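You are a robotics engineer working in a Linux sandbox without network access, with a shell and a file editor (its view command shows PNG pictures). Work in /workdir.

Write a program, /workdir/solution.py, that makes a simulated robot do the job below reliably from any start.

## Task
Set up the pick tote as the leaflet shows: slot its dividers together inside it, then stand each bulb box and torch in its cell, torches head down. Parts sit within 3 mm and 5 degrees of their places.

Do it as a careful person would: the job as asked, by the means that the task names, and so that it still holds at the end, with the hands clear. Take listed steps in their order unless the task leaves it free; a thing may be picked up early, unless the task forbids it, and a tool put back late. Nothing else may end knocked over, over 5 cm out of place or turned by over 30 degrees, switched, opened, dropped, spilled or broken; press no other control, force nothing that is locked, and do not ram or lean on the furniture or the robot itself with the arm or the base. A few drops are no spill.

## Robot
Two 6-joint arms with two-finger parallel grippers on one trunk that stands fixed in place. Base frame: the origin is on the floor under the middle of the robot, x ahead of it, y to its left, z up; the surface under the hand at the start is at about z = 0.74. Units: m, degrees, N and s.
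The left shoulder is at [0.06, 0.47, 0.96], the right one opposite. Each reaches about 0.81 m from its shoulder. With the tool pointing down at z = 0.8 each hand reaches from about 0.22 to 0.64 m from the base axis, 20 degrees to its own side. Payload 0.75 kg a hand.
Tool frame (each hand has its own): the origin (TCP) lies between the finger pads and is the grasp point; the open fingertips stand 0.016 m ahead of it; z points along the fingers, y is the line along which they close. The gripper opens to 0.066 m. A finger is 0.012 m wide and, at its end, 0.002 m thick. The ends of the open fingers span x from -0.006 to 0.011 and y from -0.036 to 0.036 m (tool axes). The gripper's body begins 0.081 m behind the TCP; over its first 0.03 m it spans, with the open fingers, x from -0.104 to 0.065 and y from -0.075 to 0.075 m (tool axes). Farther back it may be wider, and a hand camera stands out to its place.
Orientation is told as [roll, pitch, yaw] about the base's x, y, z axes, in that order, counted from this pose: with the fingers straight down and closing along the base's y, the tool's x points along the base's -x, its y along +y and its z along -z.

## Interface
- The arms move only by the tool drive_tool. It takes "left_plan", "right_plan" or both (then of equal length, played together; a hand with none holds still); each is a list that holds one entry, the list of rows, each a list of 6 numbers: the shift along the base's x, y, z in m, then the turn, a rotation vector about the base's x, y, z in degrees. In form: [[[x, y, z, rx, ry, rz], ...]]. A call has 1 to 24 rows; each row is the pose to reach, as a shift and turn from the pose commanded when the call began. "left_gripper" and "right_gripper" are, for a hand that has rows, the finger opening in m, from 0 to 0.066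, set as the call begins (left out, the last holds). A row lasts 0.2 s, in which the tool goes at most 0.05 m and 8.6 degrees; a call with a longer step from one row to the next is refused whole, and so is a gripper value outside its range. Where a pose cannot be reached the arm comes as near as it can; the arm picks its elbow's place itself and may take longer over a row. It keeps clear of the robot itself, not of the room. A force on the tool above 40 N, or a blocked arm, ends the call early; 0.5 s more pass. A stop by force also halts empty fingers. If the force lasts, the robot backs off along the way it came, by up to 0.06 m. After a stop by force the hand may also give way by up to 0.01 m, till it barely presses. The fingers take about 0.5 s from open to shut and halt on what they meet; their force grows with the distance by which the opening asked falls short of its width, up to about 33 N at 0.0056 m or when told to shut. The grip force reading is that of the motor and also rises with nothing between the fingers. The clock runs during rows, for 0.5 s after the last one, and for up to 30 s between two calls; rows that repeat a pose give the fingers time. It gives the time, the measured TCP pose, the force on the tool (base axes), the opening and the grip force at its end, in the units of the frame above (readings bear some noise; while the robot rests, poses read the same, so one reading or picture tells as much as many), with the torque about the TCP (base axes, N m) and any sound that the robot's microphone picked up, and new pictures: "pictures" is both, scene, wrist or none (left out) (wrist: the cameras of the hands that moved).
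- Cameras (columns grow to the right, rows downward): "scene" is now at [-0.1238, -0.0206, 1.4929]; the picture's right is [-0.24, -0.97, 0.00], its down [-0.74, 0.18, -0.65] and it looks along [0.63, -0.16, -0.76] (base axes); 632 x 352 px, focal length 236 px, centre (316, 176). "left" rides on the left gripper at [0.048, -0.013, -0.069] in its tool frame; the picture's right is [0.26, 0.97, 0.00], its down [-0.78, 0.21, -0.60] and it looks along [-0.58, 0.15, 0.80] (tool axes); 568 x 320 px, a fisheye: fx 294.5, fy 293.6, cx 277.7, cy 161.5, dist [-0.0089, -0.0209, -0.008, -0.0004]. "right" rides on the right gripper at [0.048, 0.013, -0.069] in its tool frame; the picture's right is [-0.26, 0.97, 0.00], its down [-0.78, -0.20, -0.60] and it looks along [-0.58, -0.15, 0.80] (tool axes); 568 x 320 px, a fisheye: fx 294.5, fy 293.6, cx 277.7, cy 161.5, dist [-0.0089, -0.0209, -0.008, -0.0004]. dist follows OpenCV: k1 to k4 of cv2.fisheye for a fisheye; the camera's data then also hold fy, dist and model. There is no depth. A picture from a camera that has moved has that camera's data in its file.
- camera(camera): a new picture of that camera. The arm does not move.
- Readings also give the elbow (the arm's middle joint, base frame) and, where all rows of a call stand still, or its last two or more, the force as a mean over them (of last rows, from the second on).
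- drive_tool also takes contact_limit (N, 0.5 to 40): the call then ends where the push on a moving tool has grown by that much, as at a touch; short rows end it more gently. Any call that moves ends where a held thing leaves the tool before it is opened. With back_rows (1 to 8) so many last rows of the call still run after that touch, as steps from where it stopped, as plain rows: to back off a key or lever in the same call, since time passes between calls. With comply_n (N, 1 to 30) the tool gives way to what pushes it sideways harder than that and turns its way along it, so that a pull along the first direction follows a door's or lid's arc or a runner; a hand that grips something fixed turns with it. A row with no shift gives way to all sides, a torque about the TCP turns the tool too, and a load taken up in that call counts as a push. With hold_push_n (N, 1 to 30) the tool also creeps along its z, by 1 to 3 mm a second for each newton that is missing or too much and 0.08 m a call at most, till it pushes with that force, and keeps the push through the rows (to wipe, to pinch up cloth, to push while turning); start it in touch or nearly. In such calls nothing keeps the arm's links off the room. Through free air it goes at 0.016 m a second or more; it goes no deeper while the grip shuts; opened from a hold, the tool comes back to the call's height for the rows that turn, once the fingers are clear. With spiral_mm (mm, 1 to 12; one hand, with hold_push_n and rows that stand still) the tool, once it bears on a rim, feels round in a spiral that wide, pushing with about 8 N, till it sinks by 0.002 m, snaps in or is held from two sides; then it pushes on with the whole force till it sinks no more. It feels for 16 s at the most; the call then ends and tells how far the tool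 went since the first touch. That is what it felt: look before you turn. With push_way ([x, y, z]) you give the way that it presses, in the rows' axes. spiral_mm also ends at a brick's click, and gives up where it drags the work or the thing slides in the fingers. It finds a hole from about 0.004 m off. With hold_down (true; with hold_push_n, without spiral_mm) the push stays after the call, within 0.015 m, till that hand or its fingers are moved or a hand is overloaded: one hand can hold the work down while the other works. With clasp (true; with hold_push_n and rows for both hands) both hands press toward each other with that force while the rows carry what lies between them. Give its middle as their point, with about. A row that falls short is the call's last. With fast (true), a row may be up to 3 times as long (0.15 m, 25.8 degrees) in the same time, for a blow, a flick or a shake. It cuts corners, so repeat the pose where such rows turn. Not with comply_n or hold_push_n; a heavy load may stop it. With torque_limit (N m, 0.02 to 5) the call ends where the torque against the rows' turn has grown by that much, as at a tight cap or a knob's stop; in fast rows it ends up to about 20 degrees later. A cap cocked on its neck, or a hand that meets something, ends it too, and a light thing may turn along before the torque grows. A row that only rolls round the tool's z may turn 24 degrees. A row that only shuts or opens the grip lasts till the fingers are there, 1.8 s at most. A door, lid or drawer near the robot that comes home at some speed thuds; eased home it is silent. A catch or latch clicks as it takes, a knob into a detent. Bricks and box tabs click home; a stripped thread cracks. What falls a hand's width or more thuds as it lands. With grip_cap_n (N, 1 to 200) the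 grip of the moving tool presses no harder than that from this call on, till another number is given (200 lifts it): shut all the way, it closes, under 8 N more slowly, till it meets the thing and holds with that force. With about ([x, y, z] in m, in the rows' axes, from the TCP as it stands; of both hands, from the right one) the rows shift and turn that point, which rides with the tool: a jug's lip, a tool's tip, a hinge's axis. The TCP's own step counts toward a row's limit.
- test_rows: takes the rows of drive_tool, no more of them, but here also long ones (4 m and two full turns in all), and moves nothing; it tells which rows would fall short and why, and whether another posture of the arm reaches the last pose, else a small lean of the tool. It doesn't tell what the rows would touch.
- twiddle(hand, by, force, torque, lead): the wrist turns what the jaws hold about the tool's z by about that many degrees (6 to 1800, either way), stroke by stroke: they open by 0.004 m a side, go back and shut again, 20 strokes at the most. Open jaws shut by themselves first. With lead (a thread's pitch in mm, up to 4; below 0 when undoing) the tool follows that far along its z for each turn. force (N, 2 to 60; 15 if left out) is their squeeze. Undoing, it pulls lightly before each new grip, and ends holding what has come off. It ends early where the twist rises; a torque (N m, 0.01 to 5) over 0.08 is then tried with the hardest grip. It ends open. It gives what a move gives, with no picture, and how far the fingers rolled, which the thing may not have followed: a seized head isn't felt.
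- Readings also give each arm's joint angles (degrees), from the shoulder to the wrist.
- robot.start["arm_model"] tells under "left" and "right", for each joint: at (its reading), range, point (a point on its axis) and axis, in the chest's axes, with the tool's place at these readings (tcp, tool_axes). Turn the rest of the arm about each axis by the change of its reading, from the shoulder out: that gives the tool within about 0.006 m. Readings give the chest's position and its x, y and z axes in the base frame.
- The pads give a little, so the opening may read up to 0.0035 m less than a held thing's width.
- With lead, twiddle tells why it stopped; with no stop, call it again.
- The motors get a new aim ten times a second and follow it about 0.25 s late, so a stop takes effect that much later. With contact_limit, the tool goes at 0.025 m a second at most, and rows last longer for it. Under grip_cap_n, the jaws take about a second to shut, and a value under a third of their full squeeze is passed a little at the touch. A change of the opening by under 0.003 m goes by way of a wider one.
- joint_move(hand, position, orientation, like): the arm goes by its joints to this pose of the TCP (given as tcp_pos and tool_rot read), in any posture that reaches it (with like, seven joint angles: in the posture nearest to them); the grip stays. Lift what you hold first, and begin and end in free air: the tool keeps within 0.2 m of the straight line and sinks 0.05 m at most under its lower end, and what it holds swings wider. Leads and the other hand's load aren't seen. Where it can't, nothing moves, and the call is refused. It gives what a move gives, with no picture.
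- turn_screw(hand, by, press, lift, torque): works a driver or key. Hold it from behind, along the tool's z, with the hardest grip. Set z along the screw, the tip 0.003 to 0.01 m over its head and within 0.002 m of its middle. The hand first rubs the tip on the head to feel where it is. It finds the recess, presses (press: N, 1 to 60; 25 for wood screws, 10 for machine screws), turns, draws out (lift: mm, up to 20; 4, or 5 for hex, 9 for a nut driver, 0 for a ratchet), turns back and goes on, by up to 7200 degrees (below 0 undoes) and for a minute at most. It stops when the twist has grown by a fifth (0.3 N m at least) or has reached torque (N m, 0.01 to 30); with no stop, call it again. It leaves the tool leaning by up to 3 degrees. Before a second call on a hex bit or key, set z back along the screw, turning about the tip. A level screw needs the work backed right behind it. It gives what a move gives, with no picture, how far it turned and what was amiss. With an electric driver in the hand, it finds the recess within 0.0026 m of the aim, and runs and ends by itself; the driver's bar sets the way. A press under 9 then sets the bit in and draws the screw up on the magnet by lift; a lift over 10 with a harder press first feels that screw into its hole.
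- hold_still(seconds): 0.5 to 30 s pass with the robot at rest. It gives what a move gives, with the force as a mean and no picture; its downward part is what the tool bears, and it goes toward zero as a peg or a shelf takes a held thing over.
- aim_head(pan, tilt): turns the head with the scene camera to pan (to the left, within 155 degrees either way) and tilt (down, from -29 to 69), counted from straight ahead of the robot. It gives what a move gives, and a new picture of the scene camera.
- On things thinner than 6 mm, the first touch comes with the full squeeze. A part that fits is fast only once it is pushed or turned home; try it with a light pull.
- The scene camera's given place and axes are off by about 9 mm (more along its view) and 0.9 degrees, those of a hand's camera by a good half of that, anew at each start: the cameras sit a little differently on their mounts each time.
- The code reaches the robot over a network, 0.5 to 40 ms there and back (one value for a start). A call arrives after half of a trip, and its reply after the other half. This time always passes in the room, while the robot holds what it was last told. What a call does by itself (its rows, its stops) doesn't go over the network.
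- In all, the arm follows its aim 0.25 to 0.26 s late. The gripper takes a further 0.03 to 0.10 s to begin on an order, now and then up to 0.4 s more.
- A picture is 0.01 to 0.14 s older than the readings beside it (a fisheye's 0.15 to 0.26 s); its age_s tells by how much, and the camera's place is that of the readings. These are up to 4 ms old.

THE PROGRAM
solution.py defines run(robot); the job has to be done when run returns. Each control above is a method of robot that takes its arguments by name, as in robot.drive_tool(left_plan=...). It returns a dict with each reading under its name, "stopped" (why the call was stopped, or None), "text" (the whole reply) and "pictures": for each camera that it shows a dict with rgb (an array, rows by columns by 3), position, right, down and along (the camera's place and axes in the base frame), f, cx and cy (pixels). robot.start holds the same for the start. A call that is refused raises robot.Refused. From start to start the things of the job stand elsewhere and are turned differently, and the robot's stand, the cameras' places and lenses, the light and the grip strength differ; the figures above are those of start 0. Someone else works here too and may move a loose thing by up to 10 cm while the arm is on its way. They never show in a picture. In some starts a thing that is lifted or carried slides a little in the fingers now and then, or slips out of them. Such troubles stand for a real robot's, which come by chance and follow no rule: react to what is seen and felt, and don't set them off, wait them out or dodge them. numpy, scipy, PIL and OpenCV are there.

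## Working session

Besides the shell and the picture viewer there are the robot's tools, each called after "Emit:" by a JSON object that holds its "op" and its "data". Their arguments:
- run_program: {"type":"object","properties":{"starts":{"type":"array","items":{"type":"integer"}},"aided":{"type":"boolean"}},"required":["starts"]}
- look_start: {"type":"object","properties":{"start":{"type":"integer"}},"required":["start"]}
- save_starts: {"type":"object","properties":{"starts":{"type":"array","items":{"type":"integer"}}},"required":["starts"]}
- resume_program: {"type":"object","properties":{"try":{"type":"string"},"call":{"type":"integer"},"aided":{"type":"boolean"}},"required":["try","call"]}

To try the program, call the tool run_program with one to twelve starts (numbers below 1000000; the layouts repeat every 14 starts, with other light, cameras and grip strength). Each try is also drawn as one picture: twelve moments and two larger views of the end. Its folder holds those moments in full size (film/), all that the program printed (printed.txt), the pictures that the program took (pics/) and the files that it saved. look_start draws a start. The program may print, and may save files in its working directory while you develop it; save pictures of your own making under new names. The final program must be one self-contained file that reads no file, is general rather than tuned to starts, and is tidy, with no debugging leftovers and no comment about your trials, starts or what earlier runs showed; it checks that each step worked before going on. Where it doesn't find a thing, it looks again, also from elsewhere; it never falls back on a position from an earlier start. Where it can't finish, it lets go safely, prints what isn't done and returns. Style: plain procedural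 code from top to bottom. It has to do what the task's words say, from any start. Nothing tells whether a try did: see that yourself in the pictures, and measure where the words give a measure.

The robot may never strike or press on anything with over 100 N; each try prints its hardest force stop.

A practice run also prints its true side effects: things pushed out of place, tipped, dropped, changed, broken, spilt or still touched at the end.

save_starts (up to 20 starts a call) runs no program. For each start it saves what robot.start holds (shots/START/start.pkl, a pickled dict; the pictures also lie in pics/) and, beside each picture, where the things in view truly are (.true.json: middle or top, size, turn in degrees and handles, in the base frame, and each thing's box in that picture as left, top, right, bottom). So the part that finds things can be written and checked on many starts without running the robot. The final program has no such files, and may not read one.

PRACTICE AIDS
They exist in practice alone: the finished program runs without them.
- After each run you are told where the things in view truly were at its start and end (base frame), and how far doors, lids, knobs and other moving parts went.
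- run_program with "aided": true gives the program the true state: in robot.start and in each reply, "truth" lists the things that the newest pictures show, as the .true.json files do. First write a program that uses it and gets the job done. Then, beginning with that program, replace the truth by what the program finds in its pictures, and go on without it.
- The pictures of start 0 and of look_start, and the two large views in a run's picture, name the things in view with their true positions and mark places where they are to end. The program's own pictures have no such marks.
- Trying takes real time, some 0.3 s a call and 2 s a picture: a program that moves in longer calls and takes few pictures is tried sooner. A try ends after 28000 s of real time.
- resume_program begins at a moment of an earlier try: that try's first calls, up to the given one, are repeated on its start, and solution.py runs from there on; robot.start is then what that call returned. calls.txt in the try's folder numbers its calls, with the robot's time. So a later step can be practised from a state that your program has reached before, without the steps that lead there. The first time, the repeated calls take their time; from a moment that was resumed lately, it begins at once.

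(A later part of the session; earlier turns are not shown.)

View /workdir/view/a.png

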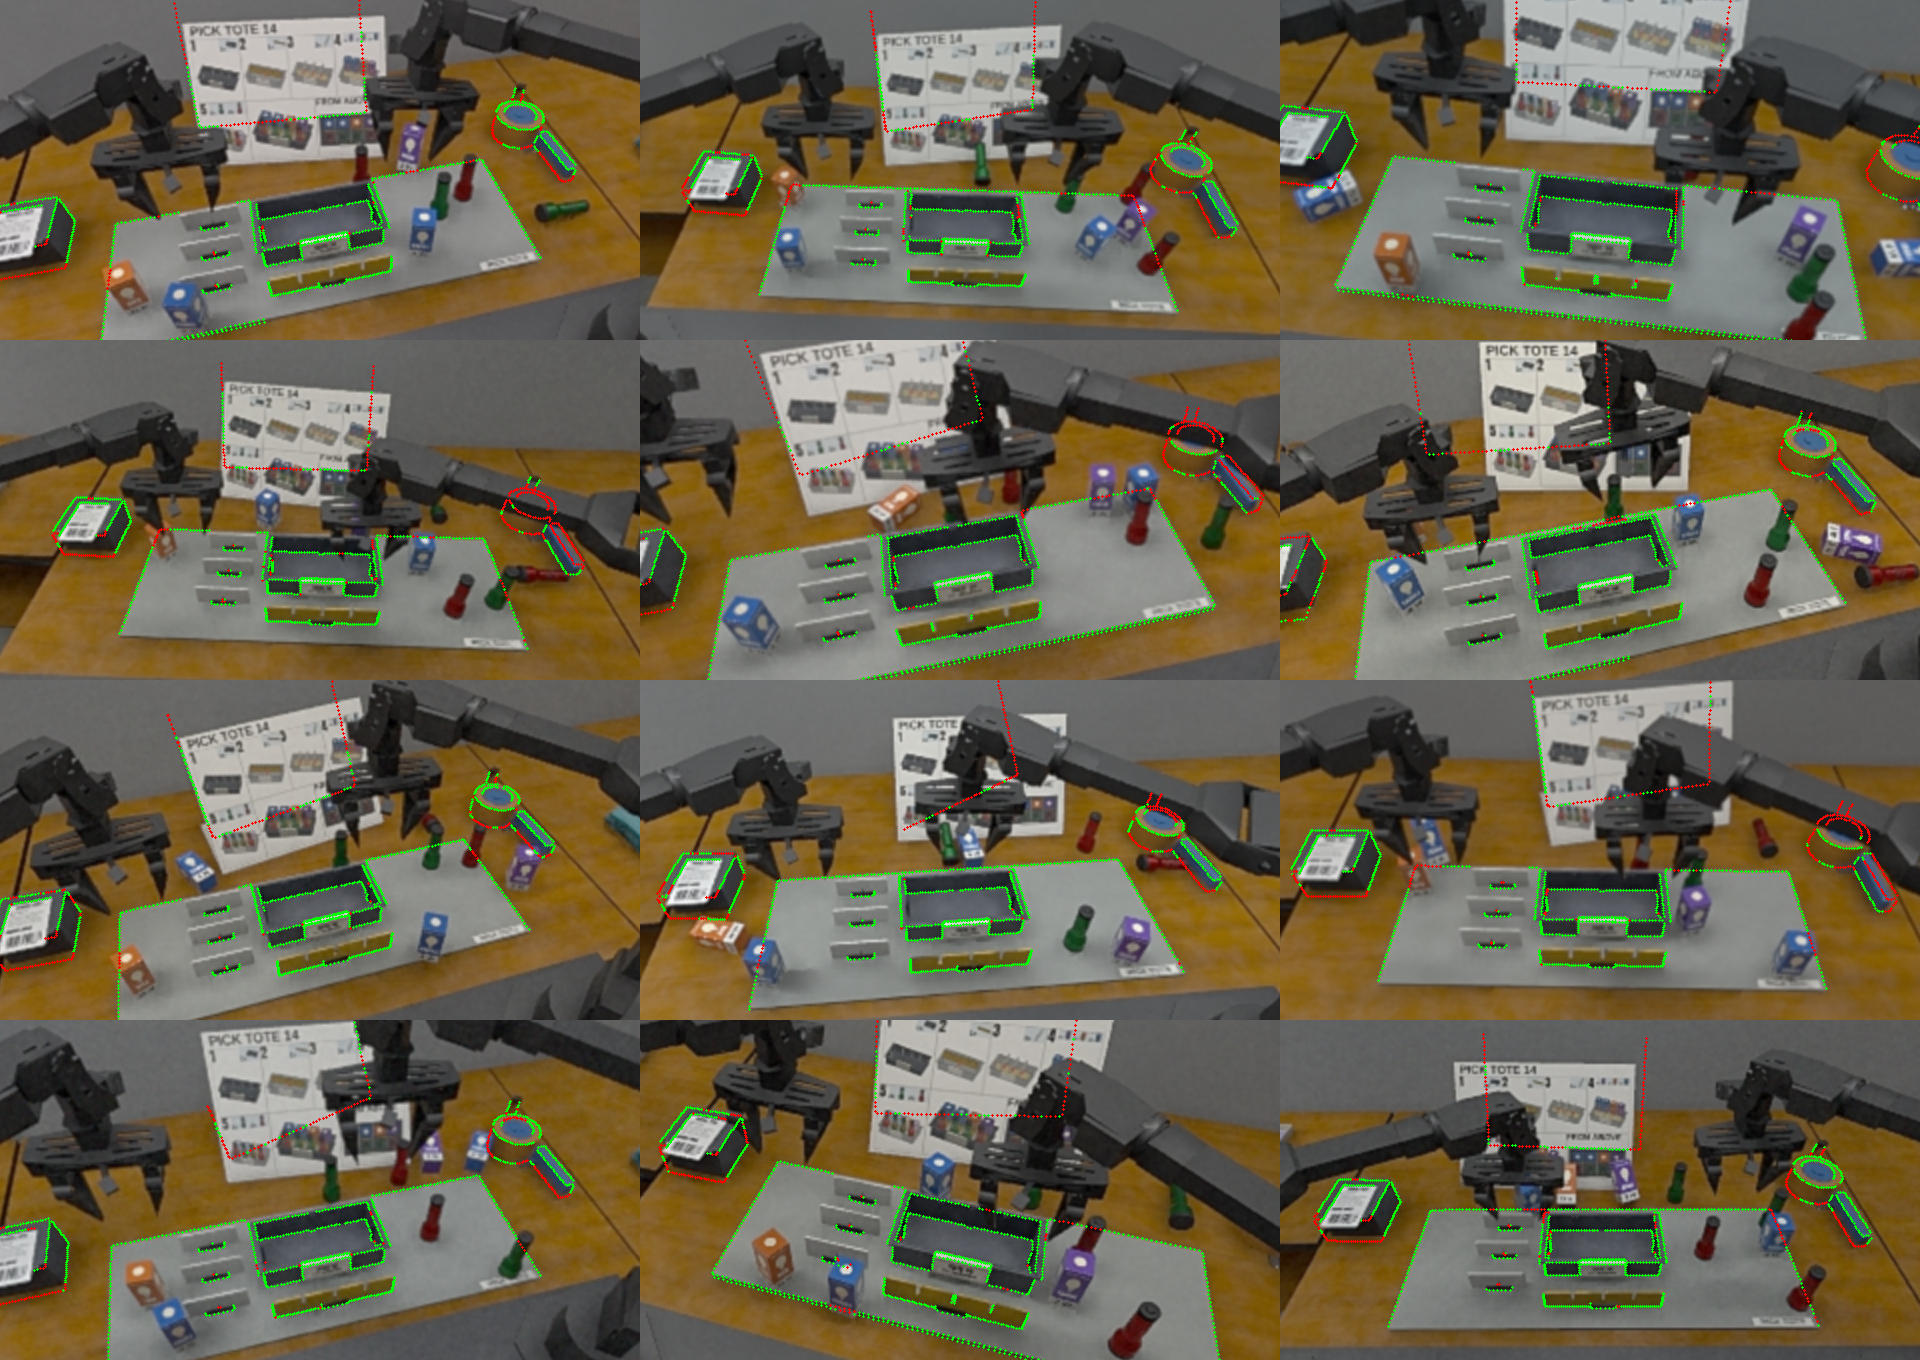

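```bash
cd /workdir && ls && wc -l m/*.py && cat build.py dev.py dbg.py
```

```text
_lib.py
build.py
cal.pkl
calib1.py
calib10.py
calib2.py
calib3.py
calib4.py
calib5.py
calib6.py
calib7.py
calib8.py
calib9.py
colours.pkl
dbg.py
dev.py
geom.json
m
mont.py
pics
poses0.pkl
poses10.pkl
poses5.pkl
poses8.pkl
runs
shots
solution.py
src
start0
t1.py
t2.py
t3.py
t4.py
t_div.py
t_hy.py
t_list.py
t_rd.py
t_sv.py
view
   81 m/a_base.py
  188 m/b_shapes.py
   98 m/c_arm.py
  232 m/d_vision.py
   76 m/e_room.py
  193 m/f_motion.py
  191 m/g_survey.py
 1059 total
import sys,glob,re
def source(final=False,upto='zz',extra=None):
    s=''.join(open(f).read() for f in sorted(glob.glob('/workdir/m/*.py')) if f.split('/')[-1][:len(upto)]<=upto)
    if final: s=''.join(l for l in s.splitlines(True) if not l.rstrip().endswith('#DBG'))
    else: s+='\n'+open('/workdir/dbg.py').read()
    if extra: s+='\n'+open(extra).read()
    return s
if __name__=='__main__':
    a=sys.argv[1:]
    open('/workdir/solution.py','w').write(source(final='final' in a,extra=next((x for x in a if x.endswith('.py')),None)))
import build,pickle,json,time,sys,os
open('/workdir/_lib.py','w').write(build.source())
from _lib import *
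import _lib as L
np.set_printoptions(precision=2,suppress=True,linewidth=190)
def grid(ims,cols,out='view/a.png'):
    h=max(i.shape[0] for i in ims);w=max(i.shape[1] for i in ims)
    ims=[cv2.copyMakeBorder(i,0,h-i.shape[0],0,w-i.shape[1],0) for i in ims]
    while len(ims)%cols: ims.append(np.zeros_like(ims[0]))
    cv2.imwrite(out,np.vstack([np.hstack(ims[i:i+cols]) for i in range(0,len(ims),cols)]))
CALS=pickle.load(open('/workdir/cal.pkl','rb'))
def oldcal(s,h):
    x=CALS[s,h]; return np.r_[x[:6],x[24:30],x[6:9]/1000,np.radians(x[9:12]),x[30:33]/1000,np.radians(x[33:35]),0,x[35:37]/1000]
def oldview(s,h,r):
    v=make_view(r['pictures'][h]); v['joints']=joints_for(h,read_tool(h,r)); v['pose']=camera_pose(h,v['joints'],oldcal(s,h)); v['hand']=h; v['w']=r[h+'_grip_width']
    mask_fingers(v,camera_mount(h,oldcal(s,h)),v['w']); return v
def truth(s): return json.load(open(f'/workdir/shots/{s%14}/pics/000_scene.true.json'))['things']
NAMES={'candle bulb box':('box','blue'),'oven bulb box':('box','orange'),'fridge bulb box':('box','purple'),'red pocket torch':('torch','red'),'green pocket torch':('torch','green')}
def true_kit(s):
    b=[t for t in truth(s) if t['name']=='tote kit board'][0]['centre']; B=shift(b[0],b[1],BOARD_Z)
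    return [make_thing('table',table_shape(),B),make_thing('board',board_shape(),B),make_thing('tote',tote_shape(),B@shift(TOTE_AHEAD))]+[make_thing(k,long_shape() if k=='long' else short_shape(),B@shift(x,y)) for k,x,y in STANDS]
def true_items(s):
    out=[]
    for t in truth(s):
        if t['name'] in NAMES:
            k,c=NAMES[t['name']]; P=shift(*t['centre'])@spin('z',t['yaw'])@shift(z=-HEIGHT[k]/2)
            out.append(dict(make_thing(k,(box_shape if k=='box' else torch_shape)(c),P,c),tilt=t['tilt'],centre=np.array(t['centre']),yaw=t['yaw']))
    return out
def draw(view,things,targets=None,s=2,gamma=0.7):
    im=cv2.resize((255*(np.clip(view['image'],0,255)/255)**gamma).astype(np.uint8)[...,::-1],None,fx=s,fy=s,interpolation=cv2.INTER_CUBIC)
    e=expected_edges(view,targets or things,things); off,w=find_edges(view,e,2)
    for u,o,ww in zip(e['pixels'],off,w): cv2.circle(im,tuple(((u+0.5)*s-0.5).round().astype(int).tolist()),1,(0,255,0) if ww>0 and abs(o)<0.9 else (0,0,255),-1)
    return im
```

```bash
cd /workdir && cat m/a_base.py m/b_shapes.py m/c_arm.py
```

```text
"""Sets up the pick tote: slots the dividers together, then stands the bulb boxes and torches in their cells.

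The head camera finds the kit, which fixes the world frame. Each arm is then calibrated against the kit with its own
camera. Every part is looked at before it is gripped, again in the hand, and once more where it was put.
Lengths are in m, joint angles in degrees, and poses are 4 x 4 matrices.
"""
import itertools

import cv2
import numpy as np
from scipy.spatial import ConvexHull
from scipy.spatial.transform import Rotation

RANDOM = np.random.default_rng(0)
UP = np.array([0.0, 0.0, 1.0])


# ---------------------------------------------------------------- poses

def shift(x=0.0, y=0.0, z=0.0):
    x, y, z = np.broadcast_arrays(x, y, z)
    pose = np.tile(np.eye(4), x.shape + (1, 1))
    pose[..., 0, 3], pose[..., 1, 3], pose[..., 2, 3] = x, y, z
    return pose


def spin(axis, degrees):
    angle = np.radians(degrees)
    pose = np.tile(np.eye(4), np.shape(angle) + (1, 1))
    i, j = {"x": (1, 2), "y": (2, 0), "z": (0, 1)}[axis]
    pose[..., i, i] = pose[..., j, j] = np.cos(angle)
    pose[..., j, i] = np.sin(angle)
    pose[..., i, j] = -np.sin(angle)
    return pose


def nudge(pose, step):
    """Shifts a pose by step[:3] and turns it about its own origin by the rotation vector step[3:]."""
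    step = np.asarray(step, float)
    turn = Rotation.from_rotvec(step[..., 3:].reshape(-1, 3)).as_matrix().reshape(step.shape[:-1] + (3, 3))
    axes = turn @ pose[..., :3, :3]
    moved = np.tile(np.eye(4), axes.shape[:-2] + (1, 1))
    moved[..., :3, :3] = axes
    moved[..., :3, 3] = pose[..., :3, 3] + step[..., :3]
    return moved


def offset(goal, pose):
    """The step that nudges pose onto goal."""
    turn = goal[..., :3, :3] @ pose[..., :3, :3].swapaxes(-1, -2)
    vector = Rotation.from_matrix(turn.reshape(-1, 3, 3)).as_rotvec().reshape(turn.shape[:-1])
    return np.concatenate([goal[..., :3, 3] - pose[..., :3, 3], vector], -1)


def inverse(pose):
    return np.linalg.inv(pose)


def carried(pose, points):
    return points @ pose[..., :3, :3].swapaxes(-1, -2) + pose[..., None, :3, 3]


def length(vectors):
    return np.linalg.norm(vectors, axis=-1)


def unit(vectors):
    return vectors / (length(vectors)[..., None] + 1e-12)


def spread(*sigmas):
    """Covariance of a step from six deviations, given in mm and degrees."""
    return np.diag(np.r_[np.array(sigmas[:3]) / 1000, np.radians(sigmas[3:])] ** 2)


def heading(pose):
    return np.degrees(np.arctan2(pose[1, 0], pose[0, 0]))


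def lean(pose):
    return np.degrees(np.arccos(np.clip(pose[..., 2, 2], -1, 1)))


# ---------------------------------------------------------------- shapes, each a set of convex parts

COLOURS = dict(tote=(62, 64, 74), board=(135, 140, 138), wood=(150, 95, 22), white=(205, 205, 200),
               yellow=(200, 165, 50), black=(42, 42, 44), blue=(45, 90, 175), orange=(200, 95, 45),
               purple=(90, 45, 150), red=(125, 18, 20), green=(20, 85, 32), handle=(70, 115, 175), tape=(185, 125, 55))
TINT = {name: k for k, name in enumerate(COLOURS)}
PALETTE = np.array(list(COLOURS.values()), float)

TABLE_Z, BOARD_Z, FLOOR_Z, RIM_Z = 0.74, 0.749, 0.753, 0.805
BOARD_HALF = np.array([0.145, 0.4])
PITCH = 0.057
STANDS = [("long", -0.1, 0.0), ("short", -0.06, 0.205), ("short", 0.015, 0.205), ("short", 0.09, 0.205)]
TOTE_AHEAD = 0.025
HEIGHT = dict(box=0.095, torch=0.113, long=0.05, short=0.05)
THICKNESS = dict(box=0.042, torch=0.025, long=0.003, short=0.003)


def block(x0, x1, y0, y1, z0, z1, colour):
    return np.array(list(itertools.product((x0, x1), (y0, y1), (z0, z1))), float), colour


def drum(z0, r0, z1, r1, colour, x=0.0, y=0.0):
    angles = np.arange(20) * np.pi / 10
    return np.array([(x + r * np.cos(a), y + r * np.sin(a), z) for a in angles for z, r in ((z0, r0), (z1, r1))]), colour


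def card(y0, y1, z0, z1, bevel_z, colour):
    """A piece of a divider, with the two corners at height bevel_z cut off."""
    inward = 0.002 if bevel_z == z0 else -0.002
    other = z0 + z1 - bevel_z
    outline = [(y0, other), (y1, other), (y0, bevel_z + inward), (y1, bevel_z + inward),
               (y0 + 0.002, bevel_z), (y1 - 0.002, bevel_z)]
    return np.array([(x, y, z) for x in (-0.0015, 0.0015) for y, z in outline]), colour


def make_shape(parts, edge_step=0.005, patches=200):
    """Planes for ray casting, points along the edges, and patches that cover the surface."""
    planes, edges, triangles = [], [], []
    for k, (corners, colour) in enumerate(parts):
        hull = ConvexHull(corners)
        faces, face = np.unique(hull.equations.round(7), axis=0, return_inverse=True)
        planes.append(faces)
        for i, triangle in enumerate(hull.simplices):
            triangles.append(np.r_[corners[triangle].ravel(), hull.equations[i, :3], TINT[colour]])
            for j, other in enumerate(hull.neighbors[i]):
                a, b = corners[np.delete(triangle, j)]
                count = int(length(b - a) / edge_step + 0.4) if face[i] < face[other] else 0
                edges += [np.r_[a + (b - a) * (n + 0.5) / count, unit(b - a), faces[face[i], :3], faces[face[other], :3]]
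                          for n in range(count)]
    most = max(len(p) for p in planes)
    planes = np.stack([np.resize(p, (most, 4)) for p in planes], 1)
    triangles = np.array(triangles)
    a, b, c = triangles[:, 0:3], triangles[:, 3:6], triangles[:, 6:9]
    area = length(np.cross(b - a, c - a)) / 2
    pick = np.searchsorted(np.cumsum(area), (np.arange(patches) + 0.5) / patches * area.sum())
    u, v = np.sqrt(np.arange(patches) * 0.7549 % 1)[:, None], (np.arange(patches) * 0.5698 % 1)[:, None]
    points, normals = (1 - u) * a[pick] + u * (1 - v) * b[pick] + u * v * c[pick], triangles[pick, 9:12]
    outside = (planes[..., :3] @ (points + 2e-4 * normals).T + planes[..., 3:]).max(0).min(0) > 0
    corners = np.vstack([p[0] for p in parts])
    bounds = np.c_[np.vstack([np.eye(3), -np.eye(3)]), np.r_[-corners.max(0), corners.min(0)]]
    return dict(planes=planes.astype(np.float32), bounds=bounds[:, None].astype(np.float32), corners=corners,
                parts=[p[0] for p in parts], tints=np.array([TINT[p[1]] for p in parts]),
                edges=np.reshape(edges, (-1, 4, 3)), points=points[outside], normals=normals[outside],
                point_tints=triangles[pick, 12].astype(int)[outside], patch=area.sum() / patches)


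def only_patches(shape, keep):
    return dict(shape, **{key: shape[key][keep] for key in ("points", "normals", "point_tints")})


def tote_shape():
    x, y, wall, rim = 0.0557, 0.1128, 0.0027, RIM_Z - BOARD_Z
    parts = [block(-x, x, -y, y, 0, FLOOR_Z - BOARD_Z, "tote"), block(-0.0684, -0.0587, -0.045, 0.045, 0.018, rim, "white")]
    for s in (-1, 1):
        parts += [block(s * x, s * (x + wall), -y - wall, y + wall, 0, rim, "tote"),
                  block(-x, x, s * y, s * (y + wall), 0, rim, "tote"),
                  block(s * (x + wall), s * 0.0634, -0.1242, 0.1242, 0.05, 0.0552, "tote"),
                  block(-x - wall, x + wall, s * (y + wall), s * 0.1242, 0.05, 0.0552, "tote")]
        for r in (-0.0019, 0.0019):
            parts.append(block(r, 2.5 * r, s * y, s * (y - 0.004), 0, 0.051, "tote"))
            parts += [block(s * x, s * (x - 0.004), k + r, k + 2.5 * r, 0, 0.051, "tote") for k in (-PITCH, 0, PITCH)]
    return make_shape(parts, 0.006, 700)


def board_shape():
    parts = [block(-BOARD_HALF[0], BOARD_HALF[0], -BOARD_HALF[1], BOARD_HALF[1], TABLE_Z - BOARD_Z, 0, "board")]
    parts += [block(x + s * 0.002, x + s * 0.006, y - 0.025, y + 0.025, 0, 0.013, "black")
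              for _, x, y in STANDS for s in (-1, 1)]
    return make_shape(parts, 0.008, 900)


def table_shape():
    """The table's top, with patches only on the strip round the board."""
    shape = make_shape([block(-0.25, 0.55, -1.0, 1.0, -0.04, TABLE_Z - BOARD_Z, "wood")], 9, 5000)
    return only_patches(shape, (np.abs(shape["points"][:, :2]) < BOARD_HALF + 0.045).all(1))


def long_shape():
    ends = [-0.1115] + [k + s for k in (-PITCH, 0, PITCH) for s in (-0.002, 0.002)] + [0.1115]
    return make_shape([card(ends[0], ends[-1], 0, 0.0245, 0, "yellow")]
                      + [card(a, b, 0.0245, 0.05, 0.05, "yellow") for a, b in zip(ends[::2], ends[1::2])], 0.004, 240)


def short_shape():
    return make_shape([card(-0.055, 0.055, 0.0255, 0.05, 0.05, "white"), card(-0.055, -0.002, 0, 0.0255, 0, "white"),
                       card(0.002, 0.055, 0, 0.0255, 0, "white")], 0.003, 100)


def box_shape(colour):
    """A bulb box, with no patches where the bulb is printed on it."""
    shape = make_shape([block(-0.021, 0.021, -0.021, 0.021, 0, 0.021, "white"),
                        block(-0.021, 0.021, -0.021, 0.021, 0.021, 0.095, colour)], 0.003, 240)
    across, z = np.abs(shape["points"][:, :2]), shape["points"][:, 2]
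    return only_patches(shape, (np.hypot(across.min(1), 0.7 * (z - 0.063)) > 0.011) & ((z < 0.094) | (length(across) > 0.009)))


def torch_shape(colour):
    return make_shape([drum(0, 0.0206, 0.008, 0.0206, "black"), drum(0.008, 0.0201, 0.029, 0.0201, colour),
                       drum(0.029, 0.0201, 0.042, 0.0131, colour), drum(0.042, 0.0131, 0.1, 0.0131, colour),
                       drum(0.1, 0.0136, 0.11, 0.0136, "black")], 0.003, 280)


def leaflet_shape():
    face = np.array([(x + d, y, z) for x, z in ((0, 0), (0.135, 0.265)) for d in (0, 0.003) for y in (-0.21, 0.21)])
    return make_shape([(face, "white")], 0.01, 400)


def tape_gun_shape():
    return make_shape([drum(0, 0.055, 0.056, 0.055, "tape"), drum(0.056, 0.037, 0.06, 0.037, "handle"),
                       block(-0.187, -0.061, -0.041, -0.017, 0.008, 0.046, "handle"),
                       drum(0, 0.011, 0.056, 0.011, "black", 0.105, -0.057)], 0.006, 400)


def feeder_shape():
    return make_shape([block(-0.06, 0.06, -0.06, 0.06, 0, 0.073, "black"), block(-0.075, 0.04, -0.038, 0.038, 0.073, 0.076, "white")])


# Cross sections of a finger: z in the tool frame, its extent along x, and its extent outward from the opening.
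FINGER = np.array([(0.0158, -0.0014, 0.0084, 0.0, 0.0019), (-0.015, -0.0123, 0.0146, 0.003, 0.0153),
                   (-0.03, -0.0176, 0.019, 0.0044, 0.022), (-0.05, -0.025, 0.026, 0.006, 0.03),
                   (-0.078, -0.028, 0.028, 0.008, 0.035)])


def finger_parts(opening, sections=FINGER):
    return [(np.array([(x, side * (opening / 2 + t), z) for z, *extent in pair for x in extent[:2] for t in extent[2:]]), "black")
            for side in (-1, 1) for pair in zip(sections, sections[1:])]


def make_thing(kind, shape, pose, colour=None):
    return dict(kind=kind, shape=shape, pose=pose, colour=colour, placed=False)


def without(things, *left_out):
    return [thing for thing in things if not any(thing is other for other in left_out)]


def of_kind(things, *kinds):
    return [thing for thing in things if thing["kind"] in kinds]


def entries(planes, origin, rays):
    """How far along each ray it enters each convex part; 9 where it misses."""
    slope = planes[..., :3] @ rays.T
    reach = (planes[..., :3] @ origin + planes[..., 3])[..., None] / -np.where(slope == 0, np.float32(1e-9), slope)
    first = np.where(slope < 0, reach, 0).max(0)
    return np.where(first < np.where(slope < 0, 9, reach).min(0), first, 9)


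def cast(things, origin, rays):
    """What each ray meets first: its distance, its tint, its expected colour and the index of the thing."""
    depth, who = np.full(len(rays), 9.0), np.full(len(rays), -1)
    tint, upward = np.zeros(len(rays), int), np.zeros(len(rays))
    for k, thing in enumerate(things):
        shape, axes = thing["shape"], thing["pose"][:3, :3]
        start, ways = ((origin - thing["pose"][:3, 3]) @ axes).astype(np.float32), (rays @ axes).astype(np.float32)
        near = np.nonzero(entries(shape["bounds"], start, ways)[0] < depth)[0]
        if len(near):
            reach = entries(shape["planes"], start, ways[near])
            part, reach = reach.argmin(0), reach.min(0)
            hit = reach < depth[near]
            near, part = near[hit], part[hit]
            depth[near], who[near], tint[near] = reach[hit], k, shape["tints"][part]
            planes = shape["planes"][:, part]
            face = ((planes[..., :3] * (start + ways[near] * reach[hit, None])).sum(-1) + planes[..., 3]).argmax(0)
            upward[near] = planes[face, np.arange(len(near)), :3] @ axes[2]
    return depth, tint, PALETTE[tint] * (0.62 + 0.38 * np.maximum(upward, -0.3))[:, None], who


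# ---------------------------------------------------------------- arm model

HANDS = ("right", "left")
SIDE = dict(left=1, right=-1)
TOOL_DOWN = spin("y", 180)
HAND_LENGTH, LINK, ELBOW_AHEAD = 0.1997, 0.3, 0.05955
LOWEST = np.array([-170, -95, 24, -150, 12, -168])
HIGHEST = np.array([170, 66, 172, 150, 121, 168])

# Calibration of an arm: joint zeros, backlash, camera mount, shift and tilt of the shoulder, two link lengths.
ZEROS, BACKLASH, MOUNT, FOOT, LINKS = slice(0, 6), slice(6, 12), slice(12, 18), slice(18, 24), slice(24, 26)
NOMINAL = np.zeros(26)
USUAL = np.r_[np.zeros(6), 0, -0.03, -0.08, -0.14, -0.08, -0.25, np.zeros(14)]
DOUBT = np.r_[2, 2, 2, 5, 2.5, 2.5, 0.02, 0.03, 0.05, 0.07, 0.06, 0.2, [0.008] * 3, [0.009] * 3,
              0.016, 0.016, 0.006, 0.01, 0.01, 0.001, 0.0012, 0.0012]
MODEL_NOISE = spread(0.35, 0.35, 0.35, 0.1, 0.1, 0.1)


def shoulder_pose(hand, calibration):
    return nudge(shift(0.06, 0.47 * SIDE[hand], 0.96), calibration[..., FOOT])


def arm_poses(hand, joints, calibration=NOMINAL, slack=0.0):
    """Poses of elbow, wrist and tool at these joint readings."""
    q = np.moveaxis(joints + calibration[..., ZEROS] + calibration[..., BACKLASH] * slack, -1, 0)
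    upper, fore = np.moveaxis(LINK + calibration[..., LINKS], -1, 0)
    elbow = shoulder_pose(hand, calibration) @ spin("z", q[0]) @ spin("y", q[1]) @ shift(ELBOW_AHEAD, 0, upper)
    wrist = elbow @ spin("y", q[2]) @ shift(z=fore)
    return elbow, wrist, wrist @ spin("z", q[3]) @ spin("y", q[4]) @ spin("z", q[5]) @ shift(z=HAND_LENGTH)


def joints_for(hand, tool, calibration=NOMINAL, slack=0.0):
    """Joint readings that put the tool at this pose; out of reach, the arm is returned stretched."""
    local = inverse(shoulder_pose(hand, calibration)) @ tool
    x, y, z = np.moveaxis(local[..., :3, 3] - HAND_LENGTH * local[..., :3, 2], -1, 0)
    upper, fore = LINK + calibration[LINKS]
    kink, upper = np.arctan2(ELBOW_AHEAD, upper), np.hypot(ELBOW_AHEAD, upper)
    bend = np.arccos(np.clip((x * x + y * y + z * z - upper ** 2 - fore ** 2) / (2 * upper * fore), -1, 1))
    rise = np.arctan2(np.hypot(x, y), z) - np.arctan2(fore * np.sin(bend), upper + fore * np.cos(bend))
    waist, pitch, elbow = np.degrees([np.arctan2(y, x), rise - kink, bend + kink])
    rest = spin("y", -pitch - elbow) @ spin("z", -waist) @ local
    wrist = np.degrees([np.arctan2(rest[..., 1, 2], rest[..., 0, 2]), np.arccos(np.clip(rest[..., 2, 2], -1, 1)),
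                        np.arctan2(rest[..., 2, 1], -rest[..., 2, 0])])
    return np.stack([waist, pitch, elbow, *wrist], -1) - calibration[ZEROS] - calibration[BACKLASH] * slack


def joint_room(joints):
    """Degrees left to the nearest joint limit."""
    return np.minimum(joints - LOWEST, HIGHEST - joints).min(-1)


def read_tool(hand, reply):
    pose = shift(*reply[hand + "_tcp_pos"])
    pose[:3, :3] = Rotation.from_euler("xyz", reply[hand + "_tool_rot"], degrees=True).as_matrix()
    return pose @ TOOL_DOWN


def camera_mount(hand, calibration):
    """Pose of the hand camera in the tool frame."""
    side = SIDE[hand]
    nominal = shift(0.0478, -0.0126 * side, -0.0688) @ spin("z", 165.13 * side) @ spin("y", 36.67) @ spin("z", -90)
    return nudge(nominal, calibration[..., MOUNT])


def camera_pose(hand, joints, calibration, slack=0.0):
    return arm_poses(hand, joints, calibration, slack)[2] @ camera_mount(hand, calibration)


def camera_slopes(hand, joints, calibration, slack):
    """The camera's pose and its derivatives by the calibration; joints and slack hold one row per picture."""
    varied = calibration + np.vstack([np.zeros(26), np.diag(DOUBT * 1e-3)])
    poses = camera_pose(hand, joints[:, None], varied, slack[:, None])
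    return poses[:, 0], offset(poses[:, 1:], poses[:, :1]).swapaxes(1, 2) / (DOUBT * 1e-3)


def calibrate(arm):
    """Fits the arm's calibration to all camera poses that were measured against the kit and against the fingers."""
    hand, sights = arm["hand"], arm["sights"]
    for _ in range(3):
        calibration = arm["calibration"]
        stiffness = np.diag(DOUBT ** -2.0)
        pull = stiffness @ (USUAL - calibration)
        for mount, weight in arm["mounts"]:
            stiffness[MOUNT, MOUNT] += weight
            pull[MOUNT] += weight @ offset(mount, camera_mount(hand, calibration))
        if sights:
            joints, slack, seen, weights = (np.array(column) for column in zip(*sights))
            poses, slopes = camera_slopes(hand, joints, calibration, slack)
            for error, slope, weight in zip(offset(seen, poses), slopes, weights):
                weight = weight @ inverse(np.eye(6) + MODEL_NOISE @ weight)
                if len(sights) > 4:
                    weight = weight / (1 + error @ weight @ error / 25)
                stiffness += slope.T @ weight @ slope
                pull += slope.T @ weight @ error
        arm["doubt"] = inverse(stiffness)
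        arm["calibration"] = calibration + arm["doubt"] @ pull
```

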